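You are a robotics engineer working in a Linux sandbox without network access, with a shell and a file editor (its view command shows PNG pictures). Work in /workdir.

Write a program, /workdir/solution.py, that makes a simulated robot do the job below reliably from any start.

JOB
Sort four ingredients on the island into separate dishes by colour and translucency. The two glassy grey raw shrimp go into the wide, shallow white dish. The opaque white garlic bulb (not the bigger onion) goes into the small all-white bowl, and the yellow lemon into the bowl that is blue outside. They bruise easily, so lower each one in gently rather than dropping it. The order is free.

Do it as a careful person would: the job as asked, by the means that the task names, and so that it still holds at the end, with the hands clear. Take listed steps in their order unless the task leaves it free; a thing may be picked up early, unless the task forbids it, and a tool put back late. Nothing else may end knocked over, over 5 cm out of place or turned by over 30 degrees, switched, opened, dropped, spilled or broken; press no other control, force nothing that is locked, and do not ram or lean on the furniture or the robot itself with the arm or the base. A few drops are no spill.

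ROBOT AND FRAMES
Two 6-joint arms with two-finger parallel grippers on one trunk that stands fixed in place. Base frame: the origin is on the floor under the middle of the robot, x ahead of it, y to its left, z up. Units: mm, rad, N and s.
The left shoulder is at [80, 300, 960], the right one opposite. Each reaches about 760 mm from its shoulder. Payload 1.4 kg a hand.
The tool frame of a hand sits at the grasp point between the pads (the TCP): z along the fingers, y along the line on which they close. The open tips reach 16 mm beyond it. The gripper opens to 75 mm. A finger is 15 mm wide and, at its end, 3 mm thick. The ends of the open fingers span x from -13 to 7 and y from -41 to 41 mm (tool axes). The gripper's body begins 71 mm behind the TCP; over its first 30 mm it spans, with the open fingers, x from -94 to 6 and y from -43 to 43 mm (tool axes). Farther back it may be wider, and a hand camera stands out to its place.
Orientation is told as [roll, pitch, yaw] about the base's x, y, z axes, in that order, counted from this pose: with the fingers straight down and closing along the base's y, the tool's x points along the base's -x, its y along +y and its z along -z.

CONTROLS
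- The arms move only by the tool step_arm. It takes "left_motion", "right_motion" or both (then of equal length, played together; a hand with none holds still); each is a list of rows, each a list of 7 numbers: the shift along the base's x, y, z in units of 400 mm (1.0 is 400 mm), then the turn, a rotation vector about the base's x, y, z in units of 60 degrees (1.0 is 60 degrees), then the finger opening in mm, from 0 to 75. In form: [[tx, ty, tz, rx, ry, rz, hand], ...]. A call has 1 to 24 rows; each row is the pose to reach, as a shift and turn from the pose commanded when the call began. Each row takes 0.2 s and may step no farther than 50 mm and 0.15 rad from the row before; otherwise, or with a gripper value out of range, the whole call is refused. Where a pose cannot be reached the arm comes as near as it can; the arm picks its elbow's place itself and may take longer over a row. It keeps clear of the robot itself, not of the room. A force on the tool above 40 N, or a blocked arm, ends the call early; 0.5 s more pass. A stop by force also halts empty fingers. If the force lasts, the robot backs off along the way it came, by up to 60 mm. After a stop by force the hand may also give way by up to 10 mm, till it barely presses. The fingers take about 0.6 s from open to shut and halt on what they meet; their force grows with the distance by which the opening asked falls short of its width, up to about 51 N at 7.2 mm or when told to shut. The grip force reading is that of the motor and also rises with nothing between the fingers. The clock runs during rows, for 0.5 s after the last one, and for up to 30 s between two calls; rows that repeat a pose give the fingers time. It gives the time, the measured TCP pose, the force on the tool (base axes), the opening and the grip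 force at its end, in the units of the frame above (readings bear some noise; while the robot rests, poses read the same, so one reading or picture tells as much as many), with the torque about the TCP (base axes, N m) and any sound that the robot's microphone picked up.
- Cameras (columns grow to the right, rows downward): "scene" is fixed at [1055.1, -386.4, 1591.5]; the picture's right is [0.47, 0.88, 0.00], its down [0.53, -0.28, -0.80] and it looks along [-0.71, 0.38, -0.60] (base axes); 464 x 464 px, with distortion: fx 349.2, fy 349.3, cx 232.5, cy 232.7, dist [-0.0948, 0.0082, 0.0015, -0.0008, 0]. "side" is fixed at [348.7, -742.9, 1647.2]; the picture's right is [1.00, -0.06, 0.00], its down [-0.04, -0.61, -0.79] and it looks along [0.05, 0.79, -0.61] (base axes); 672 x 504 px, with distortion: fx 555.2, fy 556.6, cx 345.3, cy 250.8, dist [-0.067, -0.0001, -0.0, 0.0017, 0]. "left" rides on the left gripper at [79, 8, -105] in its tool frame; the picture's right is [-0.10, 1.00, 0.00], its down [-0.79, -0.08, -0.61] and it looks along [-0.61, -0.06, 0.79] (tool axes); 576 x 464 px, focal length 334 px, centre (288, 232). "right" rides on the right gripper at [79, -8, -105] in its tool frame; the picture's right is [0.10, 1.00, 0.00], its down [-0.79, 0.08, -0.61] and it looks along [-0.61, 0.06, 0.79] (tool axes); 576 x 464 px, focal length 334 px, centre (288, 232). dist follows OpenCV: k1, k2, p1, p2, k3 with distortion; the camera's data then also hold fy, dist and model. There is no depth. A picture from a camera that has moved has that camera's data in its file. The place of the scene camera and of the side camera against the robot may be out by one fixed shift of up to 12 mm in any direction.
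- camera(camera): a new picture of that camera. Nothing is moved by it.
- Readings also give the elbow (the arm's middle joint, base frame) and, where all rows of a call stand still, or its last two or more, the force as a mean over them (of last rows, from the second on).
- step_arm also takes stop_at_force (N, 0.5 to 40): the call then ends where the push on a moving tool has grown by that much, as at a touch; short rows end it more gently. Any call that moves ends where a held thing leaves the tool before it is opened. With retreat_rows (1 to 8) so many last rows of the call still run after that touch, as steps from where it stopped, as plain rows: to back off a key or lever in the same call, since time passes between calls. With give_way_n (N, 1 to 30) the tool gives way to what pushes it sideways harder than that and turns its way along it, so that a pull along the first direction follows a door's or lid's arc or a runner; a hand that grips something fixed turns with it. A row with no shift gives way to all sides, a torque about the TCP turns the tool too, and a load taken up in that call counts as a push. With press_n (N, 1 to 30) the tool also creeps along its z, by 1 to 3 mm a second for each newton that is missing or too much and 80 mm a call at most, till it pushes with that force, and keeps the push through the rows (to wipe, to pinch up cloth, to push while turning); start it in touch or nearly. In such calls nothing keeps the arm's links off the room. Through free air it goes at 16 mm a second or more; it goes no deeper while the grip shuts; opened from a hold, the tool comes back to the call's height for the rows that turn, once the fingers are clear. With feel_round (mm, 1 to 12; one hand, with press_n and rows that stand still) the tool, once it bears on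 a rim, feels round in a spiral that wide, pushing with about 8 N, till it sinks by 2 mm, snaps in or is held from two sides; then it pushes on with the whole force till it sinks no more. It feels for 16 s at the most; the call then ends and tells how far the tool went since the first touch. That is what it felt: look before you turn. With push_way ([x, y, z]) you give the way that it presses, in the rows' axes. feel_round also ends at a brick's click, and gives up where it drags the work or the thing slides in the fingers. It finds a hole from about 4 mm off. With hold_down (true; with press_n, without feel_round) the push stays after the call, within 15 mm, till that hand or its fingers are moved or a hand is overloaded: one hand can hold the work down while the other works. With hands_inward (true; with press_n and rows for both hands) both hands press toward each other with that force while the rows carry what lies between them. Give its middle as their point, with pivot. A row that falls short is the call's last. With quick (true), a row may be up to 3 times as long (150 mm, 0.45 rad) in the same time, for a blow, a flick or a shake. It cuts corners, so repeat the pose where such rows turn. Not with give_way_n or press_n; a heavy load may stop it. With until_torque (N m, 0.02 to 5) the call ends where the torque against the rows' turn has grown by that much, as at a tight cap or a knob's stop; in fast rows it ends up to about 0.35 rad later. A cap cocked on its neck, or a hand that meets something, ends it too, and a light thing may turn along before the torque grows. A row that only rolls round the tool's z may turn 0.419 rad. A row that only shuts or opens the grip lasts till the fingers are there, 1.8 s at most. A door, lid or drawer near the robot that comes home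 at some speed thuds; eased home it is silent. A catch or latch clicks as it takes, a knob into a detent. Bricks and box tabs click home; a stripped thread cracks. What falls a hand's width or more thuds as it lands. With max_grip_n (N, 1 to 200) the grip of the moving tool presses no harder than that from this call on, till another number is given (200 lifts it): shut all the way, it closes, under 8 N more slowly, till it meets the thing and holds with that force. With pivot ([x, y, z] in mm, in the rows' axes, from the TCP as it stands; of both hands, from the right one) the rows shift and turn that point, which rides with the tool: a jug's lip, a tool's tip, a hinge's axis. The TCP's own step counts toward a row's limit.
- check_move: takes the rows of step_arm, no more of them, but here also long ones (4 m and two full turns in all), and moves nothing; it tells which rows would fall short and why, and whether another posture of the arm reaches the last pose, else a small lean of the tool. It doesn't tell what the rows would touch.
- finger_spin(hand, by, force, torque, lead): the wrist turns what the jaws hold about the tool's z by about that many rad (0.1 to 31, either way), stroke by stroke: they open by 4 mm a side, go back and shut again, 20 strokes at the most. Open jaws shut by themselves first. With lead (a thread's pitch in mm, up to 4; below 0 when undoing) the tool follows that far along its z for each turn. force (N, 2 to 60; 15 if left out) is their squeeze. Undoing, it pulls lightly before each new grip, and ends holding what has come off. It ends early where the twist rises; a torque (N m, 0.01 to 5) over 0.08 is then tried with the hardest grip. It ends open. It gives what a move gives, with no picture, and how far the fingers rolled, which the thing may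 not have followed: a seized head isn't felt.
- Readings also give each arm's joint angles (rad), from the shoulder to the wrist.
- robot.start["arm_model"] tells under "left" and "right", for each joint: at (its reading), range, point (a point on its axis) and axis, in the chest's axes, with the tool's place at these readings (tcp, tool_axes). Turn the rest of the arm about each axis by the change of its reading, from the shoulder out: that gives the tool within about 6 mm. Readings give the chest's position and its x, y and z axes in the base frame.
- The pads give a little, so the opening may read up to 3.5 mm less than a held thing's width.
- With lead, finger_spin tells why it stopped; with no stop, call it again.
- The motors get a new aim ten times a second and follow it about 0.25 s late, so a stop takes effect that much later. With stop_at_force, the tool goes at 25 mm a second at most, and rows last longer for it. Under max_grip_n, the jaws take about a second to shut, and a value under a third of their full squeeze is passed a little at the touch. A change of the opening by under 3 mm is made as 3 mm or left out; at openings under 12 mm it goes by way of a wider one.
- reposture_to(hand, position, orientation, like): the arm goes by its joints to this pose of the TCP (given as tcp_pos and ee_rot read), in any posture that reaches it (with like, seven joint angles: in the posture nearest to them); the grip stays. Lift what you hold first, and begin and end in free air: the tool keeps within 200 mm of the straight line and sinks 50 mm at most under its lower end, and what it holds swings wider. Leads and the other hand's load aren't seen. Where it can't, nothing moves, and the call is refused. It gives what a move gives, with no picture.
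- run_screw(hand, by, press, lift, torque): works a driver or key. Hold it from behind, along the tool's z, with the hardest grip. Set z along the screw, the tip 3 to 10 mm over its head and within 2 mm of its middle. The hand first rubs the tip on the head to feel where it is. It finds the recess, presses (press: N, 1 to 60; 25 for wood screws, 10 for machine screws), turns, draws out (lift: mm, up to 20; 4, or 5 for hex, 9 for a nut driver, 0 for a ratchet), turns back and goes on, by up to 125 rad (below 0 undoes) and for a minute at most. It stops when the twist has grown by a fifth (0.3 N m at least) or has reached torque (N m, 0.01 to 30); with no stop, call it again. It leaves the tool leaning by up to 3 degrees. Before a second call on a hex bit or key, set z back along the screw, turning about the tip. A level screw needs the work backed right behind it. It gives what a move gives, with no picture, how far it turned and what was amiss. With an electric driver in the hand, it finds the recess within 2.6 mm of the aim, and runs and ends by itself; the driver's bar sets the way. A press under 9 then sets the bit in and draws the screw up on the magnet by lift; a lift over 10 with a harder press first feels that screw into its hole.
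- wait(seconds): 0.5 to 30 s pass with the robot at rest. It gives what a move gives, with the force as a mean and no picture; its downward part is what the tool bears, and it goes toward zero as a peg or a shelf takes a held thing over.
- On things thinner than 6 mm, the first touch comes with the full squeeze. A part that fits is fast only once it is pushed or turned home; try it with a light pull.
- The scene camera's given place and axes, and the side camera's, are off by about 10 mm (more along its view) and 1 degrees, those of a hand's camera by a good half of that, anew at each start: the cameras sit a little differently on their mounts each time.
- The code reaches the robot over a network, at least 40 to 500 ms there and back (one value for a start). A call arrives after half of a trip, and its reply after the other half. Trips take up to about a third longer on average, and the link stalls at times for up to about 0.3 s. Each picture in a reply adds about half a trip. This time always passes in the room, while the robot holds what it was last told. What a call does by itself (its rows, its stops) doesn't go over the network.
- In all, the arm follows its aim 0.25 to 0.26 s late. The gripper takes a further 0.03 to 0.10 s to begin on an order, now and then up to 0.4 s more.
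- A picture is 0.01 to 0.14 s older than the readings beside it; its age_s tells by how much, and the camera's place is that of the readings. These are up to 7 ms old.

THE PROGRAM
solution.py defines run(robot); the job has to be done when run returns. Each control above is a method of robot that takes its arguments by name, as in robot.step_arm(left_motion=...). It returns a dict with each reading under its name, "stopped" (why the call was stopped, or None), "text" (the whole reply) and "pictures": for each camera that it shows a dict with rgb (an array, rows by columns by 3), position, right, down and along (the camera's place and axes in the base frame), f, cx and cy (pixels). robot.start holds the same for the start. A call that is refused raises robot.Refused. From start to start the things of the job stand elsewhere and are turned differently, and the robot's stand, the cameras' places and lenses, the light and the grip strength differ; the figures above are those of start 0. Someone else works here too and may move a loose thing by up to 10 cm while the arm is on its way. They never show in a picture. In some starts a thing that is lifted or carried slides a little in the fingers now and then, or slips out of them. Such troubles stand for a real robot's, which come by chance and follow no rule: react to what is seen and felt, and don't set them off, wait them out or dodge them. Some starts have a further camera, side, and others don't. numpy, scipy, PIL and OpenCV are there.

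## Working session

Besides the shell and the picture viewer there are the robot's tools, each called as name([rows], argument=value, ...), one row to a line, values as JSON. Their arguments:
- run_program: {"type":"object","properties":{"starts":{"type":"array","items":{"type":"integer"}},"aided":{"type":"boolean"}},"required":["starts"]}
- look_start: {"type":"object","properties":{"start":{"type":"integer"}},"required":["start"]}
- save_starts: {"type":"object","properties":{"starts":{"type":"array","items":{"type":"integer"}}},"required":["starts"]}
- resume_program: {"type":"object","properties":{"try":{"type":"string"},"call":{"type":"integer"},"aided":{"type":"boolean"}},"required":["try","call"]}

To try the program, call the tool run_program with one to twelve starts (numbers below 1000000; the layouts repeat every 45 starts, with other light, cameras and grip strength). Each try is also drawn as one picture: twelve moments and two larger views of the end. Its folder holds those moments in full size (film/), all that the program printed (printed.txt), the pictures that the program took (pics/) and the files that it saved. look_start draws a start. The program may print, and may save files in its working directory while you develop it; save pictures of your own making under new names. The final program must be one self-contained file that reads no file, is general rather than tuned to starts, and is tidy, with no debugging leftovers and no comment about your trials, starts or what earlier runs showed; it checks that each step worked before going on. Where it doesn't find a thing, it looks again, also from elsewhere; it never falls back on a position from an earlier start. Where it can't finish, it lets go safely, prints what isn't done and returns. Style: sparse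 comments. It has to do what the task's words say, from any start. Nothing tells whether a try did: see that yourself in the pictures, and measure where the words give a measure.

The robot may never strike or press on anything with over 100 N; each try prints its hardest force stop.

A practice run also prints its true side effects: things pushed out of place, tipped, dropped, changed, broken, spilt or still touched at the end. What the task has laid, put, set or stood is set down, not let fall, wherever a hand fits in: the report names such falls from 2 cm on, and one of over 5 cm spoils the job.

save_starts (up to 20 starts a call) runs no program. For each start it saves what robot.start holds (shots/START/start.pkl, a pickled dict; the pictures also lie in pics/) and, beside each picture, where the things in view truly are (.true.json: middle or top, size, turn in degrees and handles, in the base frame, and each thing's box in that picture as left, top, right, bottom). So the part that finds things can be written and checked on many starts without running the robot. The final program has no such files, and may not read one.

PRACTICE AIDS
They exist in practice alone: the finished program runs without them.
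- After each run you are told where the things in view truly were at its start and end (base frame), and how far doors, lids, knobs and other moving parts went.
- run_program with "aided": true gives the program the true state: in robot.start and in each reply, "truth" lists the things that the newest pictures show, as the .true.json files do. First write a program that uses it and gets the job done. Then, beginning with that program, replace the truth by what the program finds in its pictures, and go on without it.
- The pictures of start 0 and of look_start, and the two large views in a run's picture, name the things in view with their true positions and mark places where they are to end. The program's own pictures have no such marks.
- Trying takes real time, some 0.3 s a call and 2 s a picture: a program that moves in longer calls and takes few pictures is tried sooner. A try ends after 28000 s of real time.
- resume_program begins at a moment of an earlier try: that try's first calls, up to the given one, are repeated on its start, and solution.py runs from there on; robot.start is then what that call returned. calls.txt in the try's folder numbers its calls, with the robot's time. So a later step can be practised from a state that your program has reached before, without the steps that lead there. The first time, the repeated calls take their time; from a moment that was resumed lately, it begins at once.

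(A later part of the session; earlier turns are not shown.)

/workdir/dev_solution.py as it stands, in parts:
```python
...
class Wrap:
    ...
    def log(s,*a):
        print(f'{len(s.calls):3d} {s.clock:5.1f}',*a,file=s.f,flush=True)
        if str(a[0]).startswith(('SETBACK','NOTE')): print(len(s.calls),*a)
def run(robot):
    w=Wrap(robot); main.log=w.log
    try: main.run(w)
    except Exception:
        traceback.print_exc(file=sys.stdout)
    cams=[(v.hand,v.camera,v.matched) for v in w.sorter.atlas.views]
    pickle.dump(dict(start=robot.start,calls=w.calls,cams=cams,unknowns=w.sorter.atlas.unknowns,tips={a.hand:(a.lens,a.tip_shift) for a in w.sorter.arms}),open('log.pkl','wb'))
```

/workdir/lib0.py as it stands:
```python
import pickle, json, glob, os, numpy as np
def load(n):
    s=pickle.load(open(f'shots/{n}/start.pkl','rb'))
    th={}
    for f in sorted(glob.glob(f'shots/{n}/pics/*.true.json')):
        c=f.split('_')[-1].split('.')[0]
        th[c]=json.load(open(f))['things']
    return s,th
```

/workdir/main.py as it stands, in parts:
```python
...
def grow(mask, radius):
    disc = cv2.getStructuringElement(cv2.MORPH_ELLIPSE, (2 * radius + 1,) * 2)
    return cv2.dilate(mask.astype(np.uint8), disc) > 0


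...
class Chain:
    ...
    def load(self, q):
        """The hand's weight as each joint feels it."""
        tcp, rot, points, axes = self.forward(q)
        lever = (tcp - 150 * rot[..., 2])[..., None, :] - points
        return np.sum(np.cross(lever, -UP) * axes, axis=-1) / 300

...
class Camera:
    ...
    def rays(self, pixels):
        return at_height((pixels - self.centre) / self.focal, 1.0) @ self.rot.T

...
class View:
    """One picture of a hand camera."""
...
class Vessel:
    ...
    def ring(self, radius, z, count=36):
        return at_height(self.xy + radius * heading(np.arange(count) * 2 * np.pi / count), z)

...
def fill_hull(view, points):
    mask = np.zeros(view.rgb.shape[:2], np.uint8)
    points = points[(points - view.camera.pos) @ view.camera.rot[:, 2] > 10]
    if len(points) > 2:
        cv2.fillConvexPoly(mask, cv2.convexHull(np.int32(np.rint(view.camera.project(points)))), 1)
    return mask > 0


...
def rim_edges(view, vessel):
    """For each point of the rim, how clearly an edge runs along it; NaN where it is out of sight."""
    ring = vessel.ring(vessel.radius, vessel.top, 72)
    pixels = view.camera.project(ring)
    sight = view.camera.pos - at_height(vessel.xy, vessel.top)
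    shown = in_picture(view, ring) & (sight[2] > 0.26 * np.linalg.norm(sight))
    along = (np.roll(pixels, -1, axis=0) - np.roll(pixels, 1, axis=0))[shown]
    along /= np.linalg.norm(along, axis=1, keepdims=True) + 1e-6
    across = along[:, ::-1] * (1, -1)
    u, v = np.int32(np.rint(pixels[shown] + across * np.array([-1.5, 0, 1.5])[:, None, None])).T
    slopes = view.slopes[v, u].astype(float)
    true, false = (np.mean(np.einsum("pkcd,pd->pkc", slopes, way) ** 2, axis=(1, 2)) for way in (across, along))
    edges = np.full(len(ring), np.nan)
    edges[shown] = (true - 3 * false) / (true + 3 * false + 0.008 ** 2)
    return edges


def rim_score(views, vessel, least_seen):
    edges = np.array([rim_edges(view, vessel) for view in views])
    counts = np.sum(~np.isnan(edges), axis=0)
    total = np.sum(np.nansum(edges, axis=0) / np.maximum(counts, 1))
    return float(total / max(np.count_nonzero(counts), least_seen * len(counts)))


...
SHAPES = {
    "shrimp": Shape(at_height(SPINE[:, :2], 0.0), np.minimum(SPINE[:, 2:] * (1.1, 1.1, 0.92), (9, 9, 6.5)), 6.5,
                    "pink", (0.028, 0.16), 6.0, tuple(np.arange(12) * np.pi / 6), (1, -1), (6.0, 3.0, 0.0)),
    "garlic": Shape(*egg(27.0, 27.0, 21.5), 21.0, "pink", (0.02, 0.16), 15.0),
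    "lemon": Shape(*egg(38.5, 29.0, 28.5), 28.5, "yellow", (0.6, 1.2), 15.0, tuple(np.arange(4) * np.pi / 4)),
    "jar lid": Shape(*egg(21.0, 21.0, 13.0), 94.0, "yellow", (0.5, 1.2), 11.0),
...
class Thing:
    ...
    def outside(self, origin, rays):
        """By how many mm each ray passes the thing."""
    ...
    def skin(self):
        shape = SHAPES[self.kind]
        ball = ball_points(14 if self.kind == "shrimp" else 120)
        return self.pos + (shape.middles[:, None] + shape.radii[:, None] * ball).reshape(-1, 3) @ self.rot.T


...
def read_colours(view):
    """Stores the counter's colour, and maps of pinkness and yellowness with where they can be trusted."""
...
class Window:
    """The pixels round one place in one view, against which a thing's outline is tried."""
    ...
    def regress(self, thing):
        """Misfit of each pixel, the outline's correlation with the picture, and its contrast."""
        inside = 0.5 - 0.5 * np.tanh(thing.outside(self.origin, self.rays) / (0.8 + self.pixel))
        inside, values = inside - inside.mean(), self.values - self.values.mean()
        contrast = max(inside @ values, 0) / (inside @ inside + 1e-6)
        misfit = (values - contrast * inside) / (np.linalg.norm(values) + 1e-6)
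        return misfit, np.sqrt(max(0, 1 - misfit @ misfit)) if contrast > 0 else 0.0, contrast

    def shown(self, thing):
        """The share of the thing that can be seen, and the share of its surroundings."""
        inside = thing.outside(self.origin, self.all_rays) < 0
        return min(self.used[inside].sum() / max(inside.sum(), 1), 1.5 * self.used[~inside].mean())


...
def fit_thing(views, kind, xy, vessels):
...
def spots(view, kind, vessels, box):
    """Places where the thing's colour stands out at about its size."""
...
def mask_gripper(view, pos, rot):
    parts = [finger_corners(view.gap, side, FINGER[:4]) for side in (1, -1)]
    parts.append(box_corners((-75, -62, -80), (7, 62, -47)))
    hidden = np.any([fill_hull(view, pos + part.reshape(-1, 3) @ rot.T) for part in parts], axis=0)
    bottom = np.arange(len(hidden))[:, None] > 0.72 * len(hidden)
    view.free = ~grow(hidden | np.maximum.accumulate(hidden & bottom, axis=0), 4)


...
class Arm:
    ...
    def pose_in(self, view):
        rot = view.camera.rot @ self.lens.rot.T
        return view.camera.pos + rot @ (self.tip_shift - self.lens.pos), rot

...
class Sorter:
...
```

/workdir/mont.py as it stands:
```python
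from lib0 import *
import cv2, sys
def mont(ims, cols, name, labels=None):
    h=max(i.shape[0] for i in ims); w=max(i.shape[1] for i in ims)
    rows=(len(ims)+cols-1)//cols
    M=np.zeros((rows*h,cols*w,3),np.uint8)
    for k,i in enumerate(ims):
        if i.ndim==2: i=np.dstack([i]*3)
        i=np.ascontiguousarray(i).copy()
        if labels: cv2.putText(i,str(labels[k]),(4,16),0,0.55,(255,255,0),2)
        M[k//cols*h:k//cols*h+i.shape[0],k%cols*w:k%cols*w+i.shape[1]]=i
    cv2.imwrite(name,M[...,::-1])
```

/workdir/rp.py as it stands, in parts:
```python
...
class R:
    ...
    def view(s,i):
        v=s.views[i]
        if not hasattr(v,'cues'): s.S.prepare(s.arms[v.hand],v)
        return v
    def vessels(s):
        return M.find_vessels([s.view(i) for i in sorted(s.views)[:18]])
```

View /workdir/view/a.png

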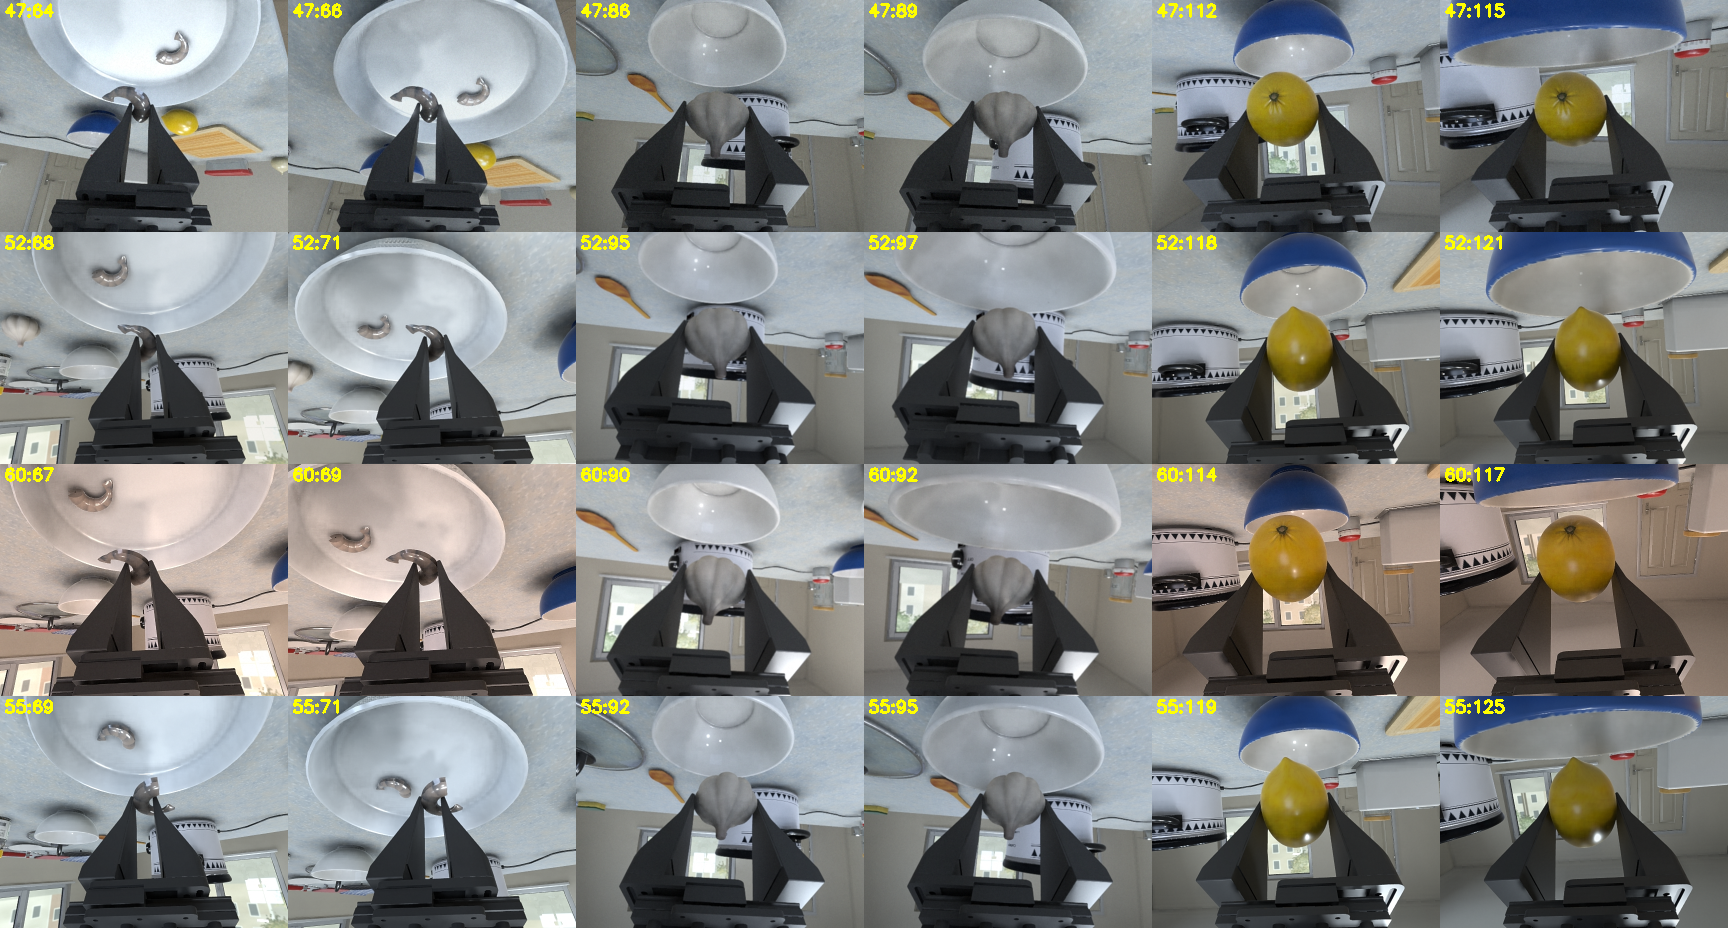

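```bash
cd /workdir && cat > t8.py <<'E'
# replay with hooks
import sys,pickle,glob,numpy as np,main as M
np.set_printoptions(suppress=True,linewidth=200)
out=[]
for d in sys.argv[1:]:
    L=pickle.load(open(d+'/log.pkl','rb'))
    class Rob:
        start=L['start']; i=0; Refused=RuntimeError
        def nxt(s,n):
            c=L['calls'][s.i]; s.i+=1; assert c[0]==n,(s.i,n); return c[2]
        def step_arm(s,**k): return s.nxt('step_arm')
        def camera(s,**k): return s.nxt('camera')
    rob=Rob(); orig=M.Sorter.look_past_load
    def hook(self,arm):
        v=orig(self,arm); h=arm.held
        tcp,rot=arm.pose_in(v)
        ves=self.vessels[M.RECIPES[h.kind].vessel]
        out.append(dict(run=d[9:],i=rob.i,rgb=v.rgb,camera=v.camera,tcp=tcp,rot=rot,held=(h.kind,h.pos,h.rot),gap=v.gap,ves=(ves.kind,ves.xy.copy())))
        return v
    M.Sorter.look_past_load=hook
    try: M.run(rob)
    except Exception as e: print(d,repr(e))
    M.Sorter.look_past_load=orig
pickle.dump(out,open('cache/held_'+d[9:]+'.pkl','wb'))
E
(python3 t8.py runs/010_start{47,49,52,53} & python3 t8.py runs/010_start{54,55,58,60}; wait); ls cache | grep held
```

```text
held_start53.pkl
held_start60.pkl
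```

```bash
cd /workdir && cat > t9.py <<'E'
from rp import *
from mont import mont
D=sum((pickle.load(open(f,'rb')) for f in glob.glob('cache/held_*')),[])
class V: 
    logs=M.View.logs
im=[];lab=[]
for e in D:
    v=V(); v.rgb=e['rgb']; v.camera=e['camera']; v.gap=e['gap']; M.mask_gripper(v,e['tcp'],e['rot']); M.read_colours(v)
    kind,pos,hr=e['held']; rot=e['rot']
    t=M.Thing(kind,e['tcp']+rot@pos,rot@hr)
    way=-M.UP+rot[:,1]*rot[2,1]; way/=np.linalg.norm(way)
    cue,u=v.cues[M.SHAPES[kind].cue]; v.cues[M.SHAPES[kind].cue]=(cue,v.free)
    w=M.Window(v,kind,t.pos+6*way,[])
    ds=np.arange(-8,22,1.0)
    c=[w.regress(M.Thing(kind,t.pos+d*way,t.rot))[1] for d in ds]
    print(e['run'],e['i'],kind,ds[np.argmax(c)],round(max(c),2),end=' | ')
    if kind!='lemon' and len(im)<24 and e['i']%2:
        crop=np.uint8(np.dstack([(cue+0.06)/0.2*255]*3)*np.where(v.free,1,0.5)[...,None]) 
        yy,xx=np.indices(cue.shape); rays=v.camera.rays(np.dstack([xx,yy]).reshape(-1,2)); rays/=np.linalg.norm(rays,axis=1,keepdims=True)
        ins=(t.outside(v.camera.pos,rays)<0).reshape(xx.shape).astype(np.uint8)
        crop=np.hstack([crop[100:340,168:408],v.rgb[100:340,168:408]]).copy()
        cs=cv2.findContours(ins[100:340,168:408].copy(),cv2.RETR_LIST,cv2.CHAIN_APPROX_NONE)[0]
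        cv2.drawContours(crop,cs,-1,(0,255,0),1,offset=(240,0))
        im.append(crop); lab.append(f"{e['run']}:{e['i']}")
mont(im[:16],4,'view/a.png',lab)
E
python3 t9.py
```

```text
start47 42 shrimp -1.0 0.78 | start47 45 shrimp 1.0 0.77 | start47 64 shrimp 2.0 0.45 | start47 66 shrimp 2.0 0.71 | start47 86 garlic 1.0 0.62 | start47 89 garlic 3.0 0.61 | start47 112 lemon 1.0 0.93 | start47 115 lemon -1.0 0.9 | start49 59 shrimp -1.0 0.82 | start49 61 shrimp -1.0 0.85 | start49 80 garlic 2.0 0.54 | start49 82 garlic 2.0 0.59 | start49 103 lemon -1.0 0.87 | start49 107 lemon -4.0 0.84 | start49 158 shrimp 1.0 0.9 | start49 160 shrimp 2.0 0.92 | start52 43 shrimp -3.0 0.59 | start52 45 shrimp 0.0 0.71 | start52 68 shrimp -2.0 0.84 | start52 71 shrimp -2.0 0.73 | start52 95 garlic 3.0 0.67 | start52 97 garlic 4.0 0.66 | start52 118 lemon 2.0 0.92 | start52 121 lemon 2.0 0.91 | start53 43 shrimp -1.0 0.65 | start53 45 shrimp 0.0 0.77 | start53 68 shrimp 2.0 0.8 | start53 70 shrimp 3.0 0.84 | start53 92 garlic 2.0 0.7 | start53 94 garlic 3.0 0.73 | start53 115 lemon 1.0 0.93 | start53 119 lemon 1.0 0.91 | start54 43 shrimp -1.0 0.47 | start54 46 shrimp 0.0 0.86 | start54 68 shrimp 2.0 0.77 | start54 70 shrimp 3.0 0.62 | start54 94 garlic 3.0 0.58 | start54 96 garlic 3.0 0.6 | start54 120 lemon 2.0 0.92 | start54 124 lemon 3.0 0.93 | start55 43 shrimp -3.0 0.81 | start55 46 shrimp -3.0 0.74 | start55 69 shrimp 0.0 0.84 | start55 71 shrimp 1.0 0.74 | start55 92 garlic 6.0 0.64 | start55 95 garlic 8.0 0.66 | start55 119 lemon 3.0 0.9 | start55 125 lemon 3.0 0.88 | start58 43 shrimp 0.0 0.57 | start58 46 shrimp 0.0 0.87 | start58 65 shrimp -2.0 0.62 | start58 68 shrimp -1.0 0.75 | start58 90 garlic 2.0 0.49 | start58 93 garlic 2.0 0.52 | start58 114 lemon 2.0 0.92 | start58 118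 lemon 2.0 0.92 | start60 44 shrimp 0.0 0.56 | start60 47 shrimp 1.0 0.69 | start60 67 shrimp 0.0 0.78 | start60 69 shrimp 1.0 0.78 | start60 90 garlic 1.0 0.42 | start60 92 garlic 2.0 0.4 | start60 114 lemon 0.0 0.91 | start60 117 lemon -2.0 0.88 | 
```

View /workdir/view/a.png

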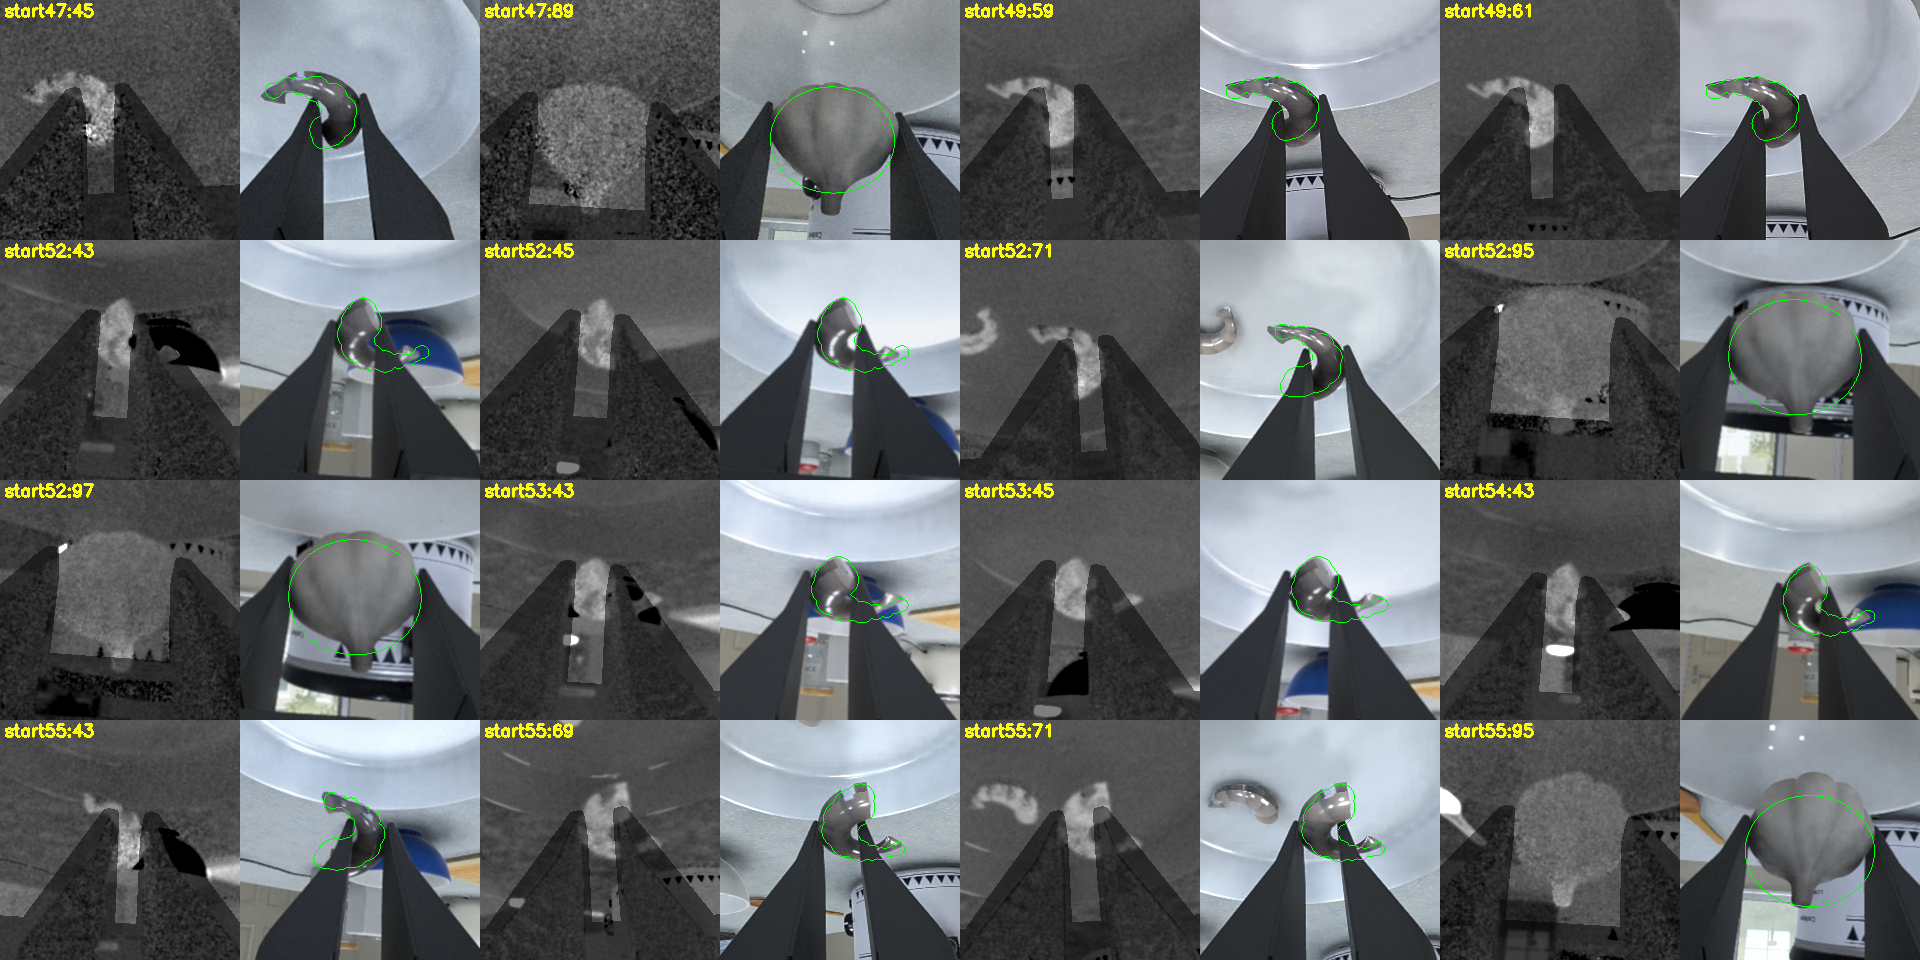

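```bash
cd /workdir && cat > t10.py <<'E'
from rp import *
import re,inspect
src=inspect.getsource(M.rim_edges).replace('0.26','0.05').replace('vessel.ring(vessel.radius, vessel.top, 72)','vessel.ring(vessel.radius, vessel.top+vessel.score, 72)'); exec(src,M.__dict__)
D=sum((pickle.load(open(f,'rb')) for f in glob.glob('cache/held_*')),[])
class V: 
    logs=M.View.logs
for e in D:
    v=V(); v.rgb=e['rgb']; v.camera=e['camera']; v.gap=e['gap']; M.mask_gripper(v,e['tcp'],e['rot']); M.read_colours(v)
    kind,pos,hr=e['held']; rot=e['rot']
    if e['tcp'][2]>1020 and kind=='shrimp': continue
    t=M.Thing(kind,e['tcp']+rot@pos,rot@hr)
    v.free&=~M.grow(M.fill_hull(v,t.skin()),12)
    k,xy=e['ves']
    if kind!='shrimp' and np.linalg.norm(xy-e['tcp'][:2])>32 and e['tcp'][2]>1040: continue
    res=[(M.rim_score([v],M.Vessel(k,xy+(dx,dy),dz),0.35),dx,dy,dz) for dx in range(-12,13,3) for dy in range(-12,13,2) for dz in (-3,-1.5,0,1.5,3)]
    fake=[max(M.rim_score([v],M.Vessel(k,xy+o+(dx,dy),dz),0.35) for dx in range(-9,10,3) for dy in range(-9,10,3) for dz in (-3,0,3)) for o in np.array([[35,0],[-35,0],[0,35],[0,-35],[70,0],[0,70]])]
    print(e['run'],e['i'],kind,'camz',round(v.camera.pos[2]),np.round(max(res),2),np.round(fake,2))
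E
python3 t10.py
```

```text
start47 45 shrimp camz 1075 [ 0.75 -6.    4.    3.  ] [-0.06  0.26  0.01 -0.06 -0.16  0.06]
start47 66 shrimp camz 1058 [ 0.78 -6.   -6.    3.  ] [-0.1   0.13 -0.03  0.13 -0.22 -0.1 ]
start47 89 garlic camz 1064 [ 0.73  0.   -2.    0.  ] [-0.09 -0.1  -0.11  0.   -0.19  0.08]
start47 115 lemon camz 994 [0.71 6.   4.   0.  ] [0.39 0.56 0.4  0.18 0.34 0.15]
start49 61 shrimp camz 1056 [ 0.89 -6.    4.    1.5 ] [ 0.01  0.3   0.06  0.13 -0.14  0.09]
start49 82 garlic camz 1028 [0.65 0.   2.   0.  ] [0.16 0.18 0.01 0.16 0.09 0.02]
start49 107 lemon camz 999 [0.76 3.   2.   0.  ] [0.39 0.73 0.3  0.48 0.34 0.15]
start49 160 shrimp camz 1077 [ 0.85 -9.    2.    3.  ] [ 0.02  0.12  0.28  0.07 -0.17  0.08]
start52 45 shrimp camz 1051 [ 0.78 -3.   -4.    3.  ] [ 0.03  0.31 -0.01  0.08 -0.12 -0.02]
start52 71 shrimp camz 1066 [ 0.9 -6.   4.   1.5] [ 0.05  0.28  0.09  0.16 -0.11  0.05]
start52 97 garlic camz 1028 [ 0.71 -3.    0.    0.  ] [0.07 0.23 0.03 0.19 0.03 0.1 ]
start52 121 lemon camz 1016 [0.72 3.   2.   1.5 ] [ 0.34  0.16  0.26  0.2  -0.    0.26]
start53 45 shrimp camz 1040 [ 0.85 -9.   -8.    1.5 ] [ 0.06  0.18  0.02  0.11 -0.02 -0.02]
start53 70 shrimp camz 1065 [ 0.79 -6.    4.    1.5 ] [ 0.01  0.15  0.06  0.   -0.14  0.01]
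start53 92 garlic camz 1090 [0.84 0.   0.   0.  ] [-0.04  0.05  0.04  0.06 -0.2  -0.13]
start53 94 garlic camz 1049 [0.73 0.   0.   0.  ] [-0.01  0.18 -0.07  0.05 -0.01 -0.07]
start53 119 lemon camz 1001 [0.71 3.   4.   0.  ] [0.29 0.65 0.24 0.37 0.22 0.16]
start54 46 shrimp camz 1044 [ 0.87 -9.   -6.    3.  ] [ 0.06  0.24  0.05  0.1  -0.03 -0.  ]
start54 70 shrimp camz 1053 [ 0.8 -6.   6.   3. ] [ 0.06  0.23  0.02  0.11 -0.12  0.04]
start54 96 garlic camz 1020 [ 0.72  0.   -2.    0.  ] [0.19 0.3  0.14 0.13 0.07 0.19]
start54 124 lemon camz 1028 [ 0.76 -6.    2.    0.  ] [ 0.16  0.26  0.16  0.21 -0.03  0.32]
start55 46 shrimp camz 1048 [ 0.82 -6.   -4.    1.5 ] [-0.    0.16 -0.    0.13 -0.13 -0.06]
start55 71 shrimp camz 1060 [ 0.88 -6.    4.    1.5 ] [ 0.05  0.2   0.14  0.02 -0.18  0.06]
start55 95 garlic camz 1045 [ 0.81 -3.    0.    0.  ] [ 0.17  0.03  0.04 -0.06 -0.09  0.16]
start55 125 lemon camz 995 [ 0.75  6.    2.   -1.5 ] [0.42 0.67 0.32 0.45 0.38 0.14]
start58 46 shrimp camz 1063 [ 0.81 -6.   -4.    1.5 ] [ 0.06  0.26  0.12  0.07 -0.13 -0.02]
start58 68 shrimp camz 1053 [ 0.83 -6.    6.    1.5 ] [-0.05  0.17  0.01 -0.03 -0.1   0.12]
start58 93 garlic camz 1032 [ 0.71  3.    0.   -1.5 ] [ 0.14  0.06  0.03  0.13 -0.13  0.04]
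start58 118 lemon camz 1026 [ 0.63  3.    2.   -1.5 ] [ 0.17  0.19  0.13  0.13 -0.05  0.26]
start60 47 shrimp camz 1051 [ 0.85 -6.   -4.    1.5 ] [ 0.07  0.15  0.01  0.14 -0.09  0.04]
start60 67 shrimp camz 1070 [ 0.87 -3.    6.    3.  ] [ 0.15  0.18  0.3   0.13 -0.1   0.16]
start60 69 shrimp camz 1056 [ 0.9 -9.   4.   3. ] [-0.02  0.24  0.    0.06 -0.09  0.14]
start60 92 garlic camz 1011 [ 0.7  0.  -2.   0. ] [ 0.32  0.48  0.17  0.28 -0.05  0.24]
start60 117 lemon camz 990 [0.79 6.   2.   0.  ] [0.51 0.5  0.36 0.38 0.56 0.28]
```

```bash
cd /workdir && cat > t11.py <<'E'
from rp import *
from mont import mont
im=[]
r=R(49)
v=r.view(148); c,u=v.cues['pink']; y=v.cues['yellow'][0]
im+= [v.rgb,np.uint8(np.dstack([(c+0.06)/0.2*255]*2+[np.where(u,(c+0.06)/0.2*255,128)])),np.uint8(np.dstack([y*255]*3))]
r=R(60)
v=r.view(126); c,u=v.cues['pink']; y=v.cues['yellow'][0]
im+= [v.rgb,np.uint8(np.dstack([(c+0.06)/0.2*255]*2+[np.where(u,(c+0.06)/0.2*255,128)])),np.uint8(np.dstack([y*255]*3))]
V=list(r.vessels().values())
for xy in M.spots(v,'lemon',V,np.array([[700,170],[860,330.]])):
    t=M.fit_thing([v],'lemon',xy,V); print(xy,t and t.pos)
    w=M.Window(v,'lemon',np.r_[xy,946],V); print(w.used.mean())
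    if t: w=M.Window(v,'lemon',t.pos,V); print(w.shown(t),w.regress(t)[1:])
mont(im,3,'view/a.png',['']*6)
E
python3 t11.py
```

```text
[835. 245.] [771.7391127  252.21810315 949.53084483]
0.6261333333333333
0.345367027677497 (np.float64(0.9004107317694694), np.float64(0.8625976236948726))
```

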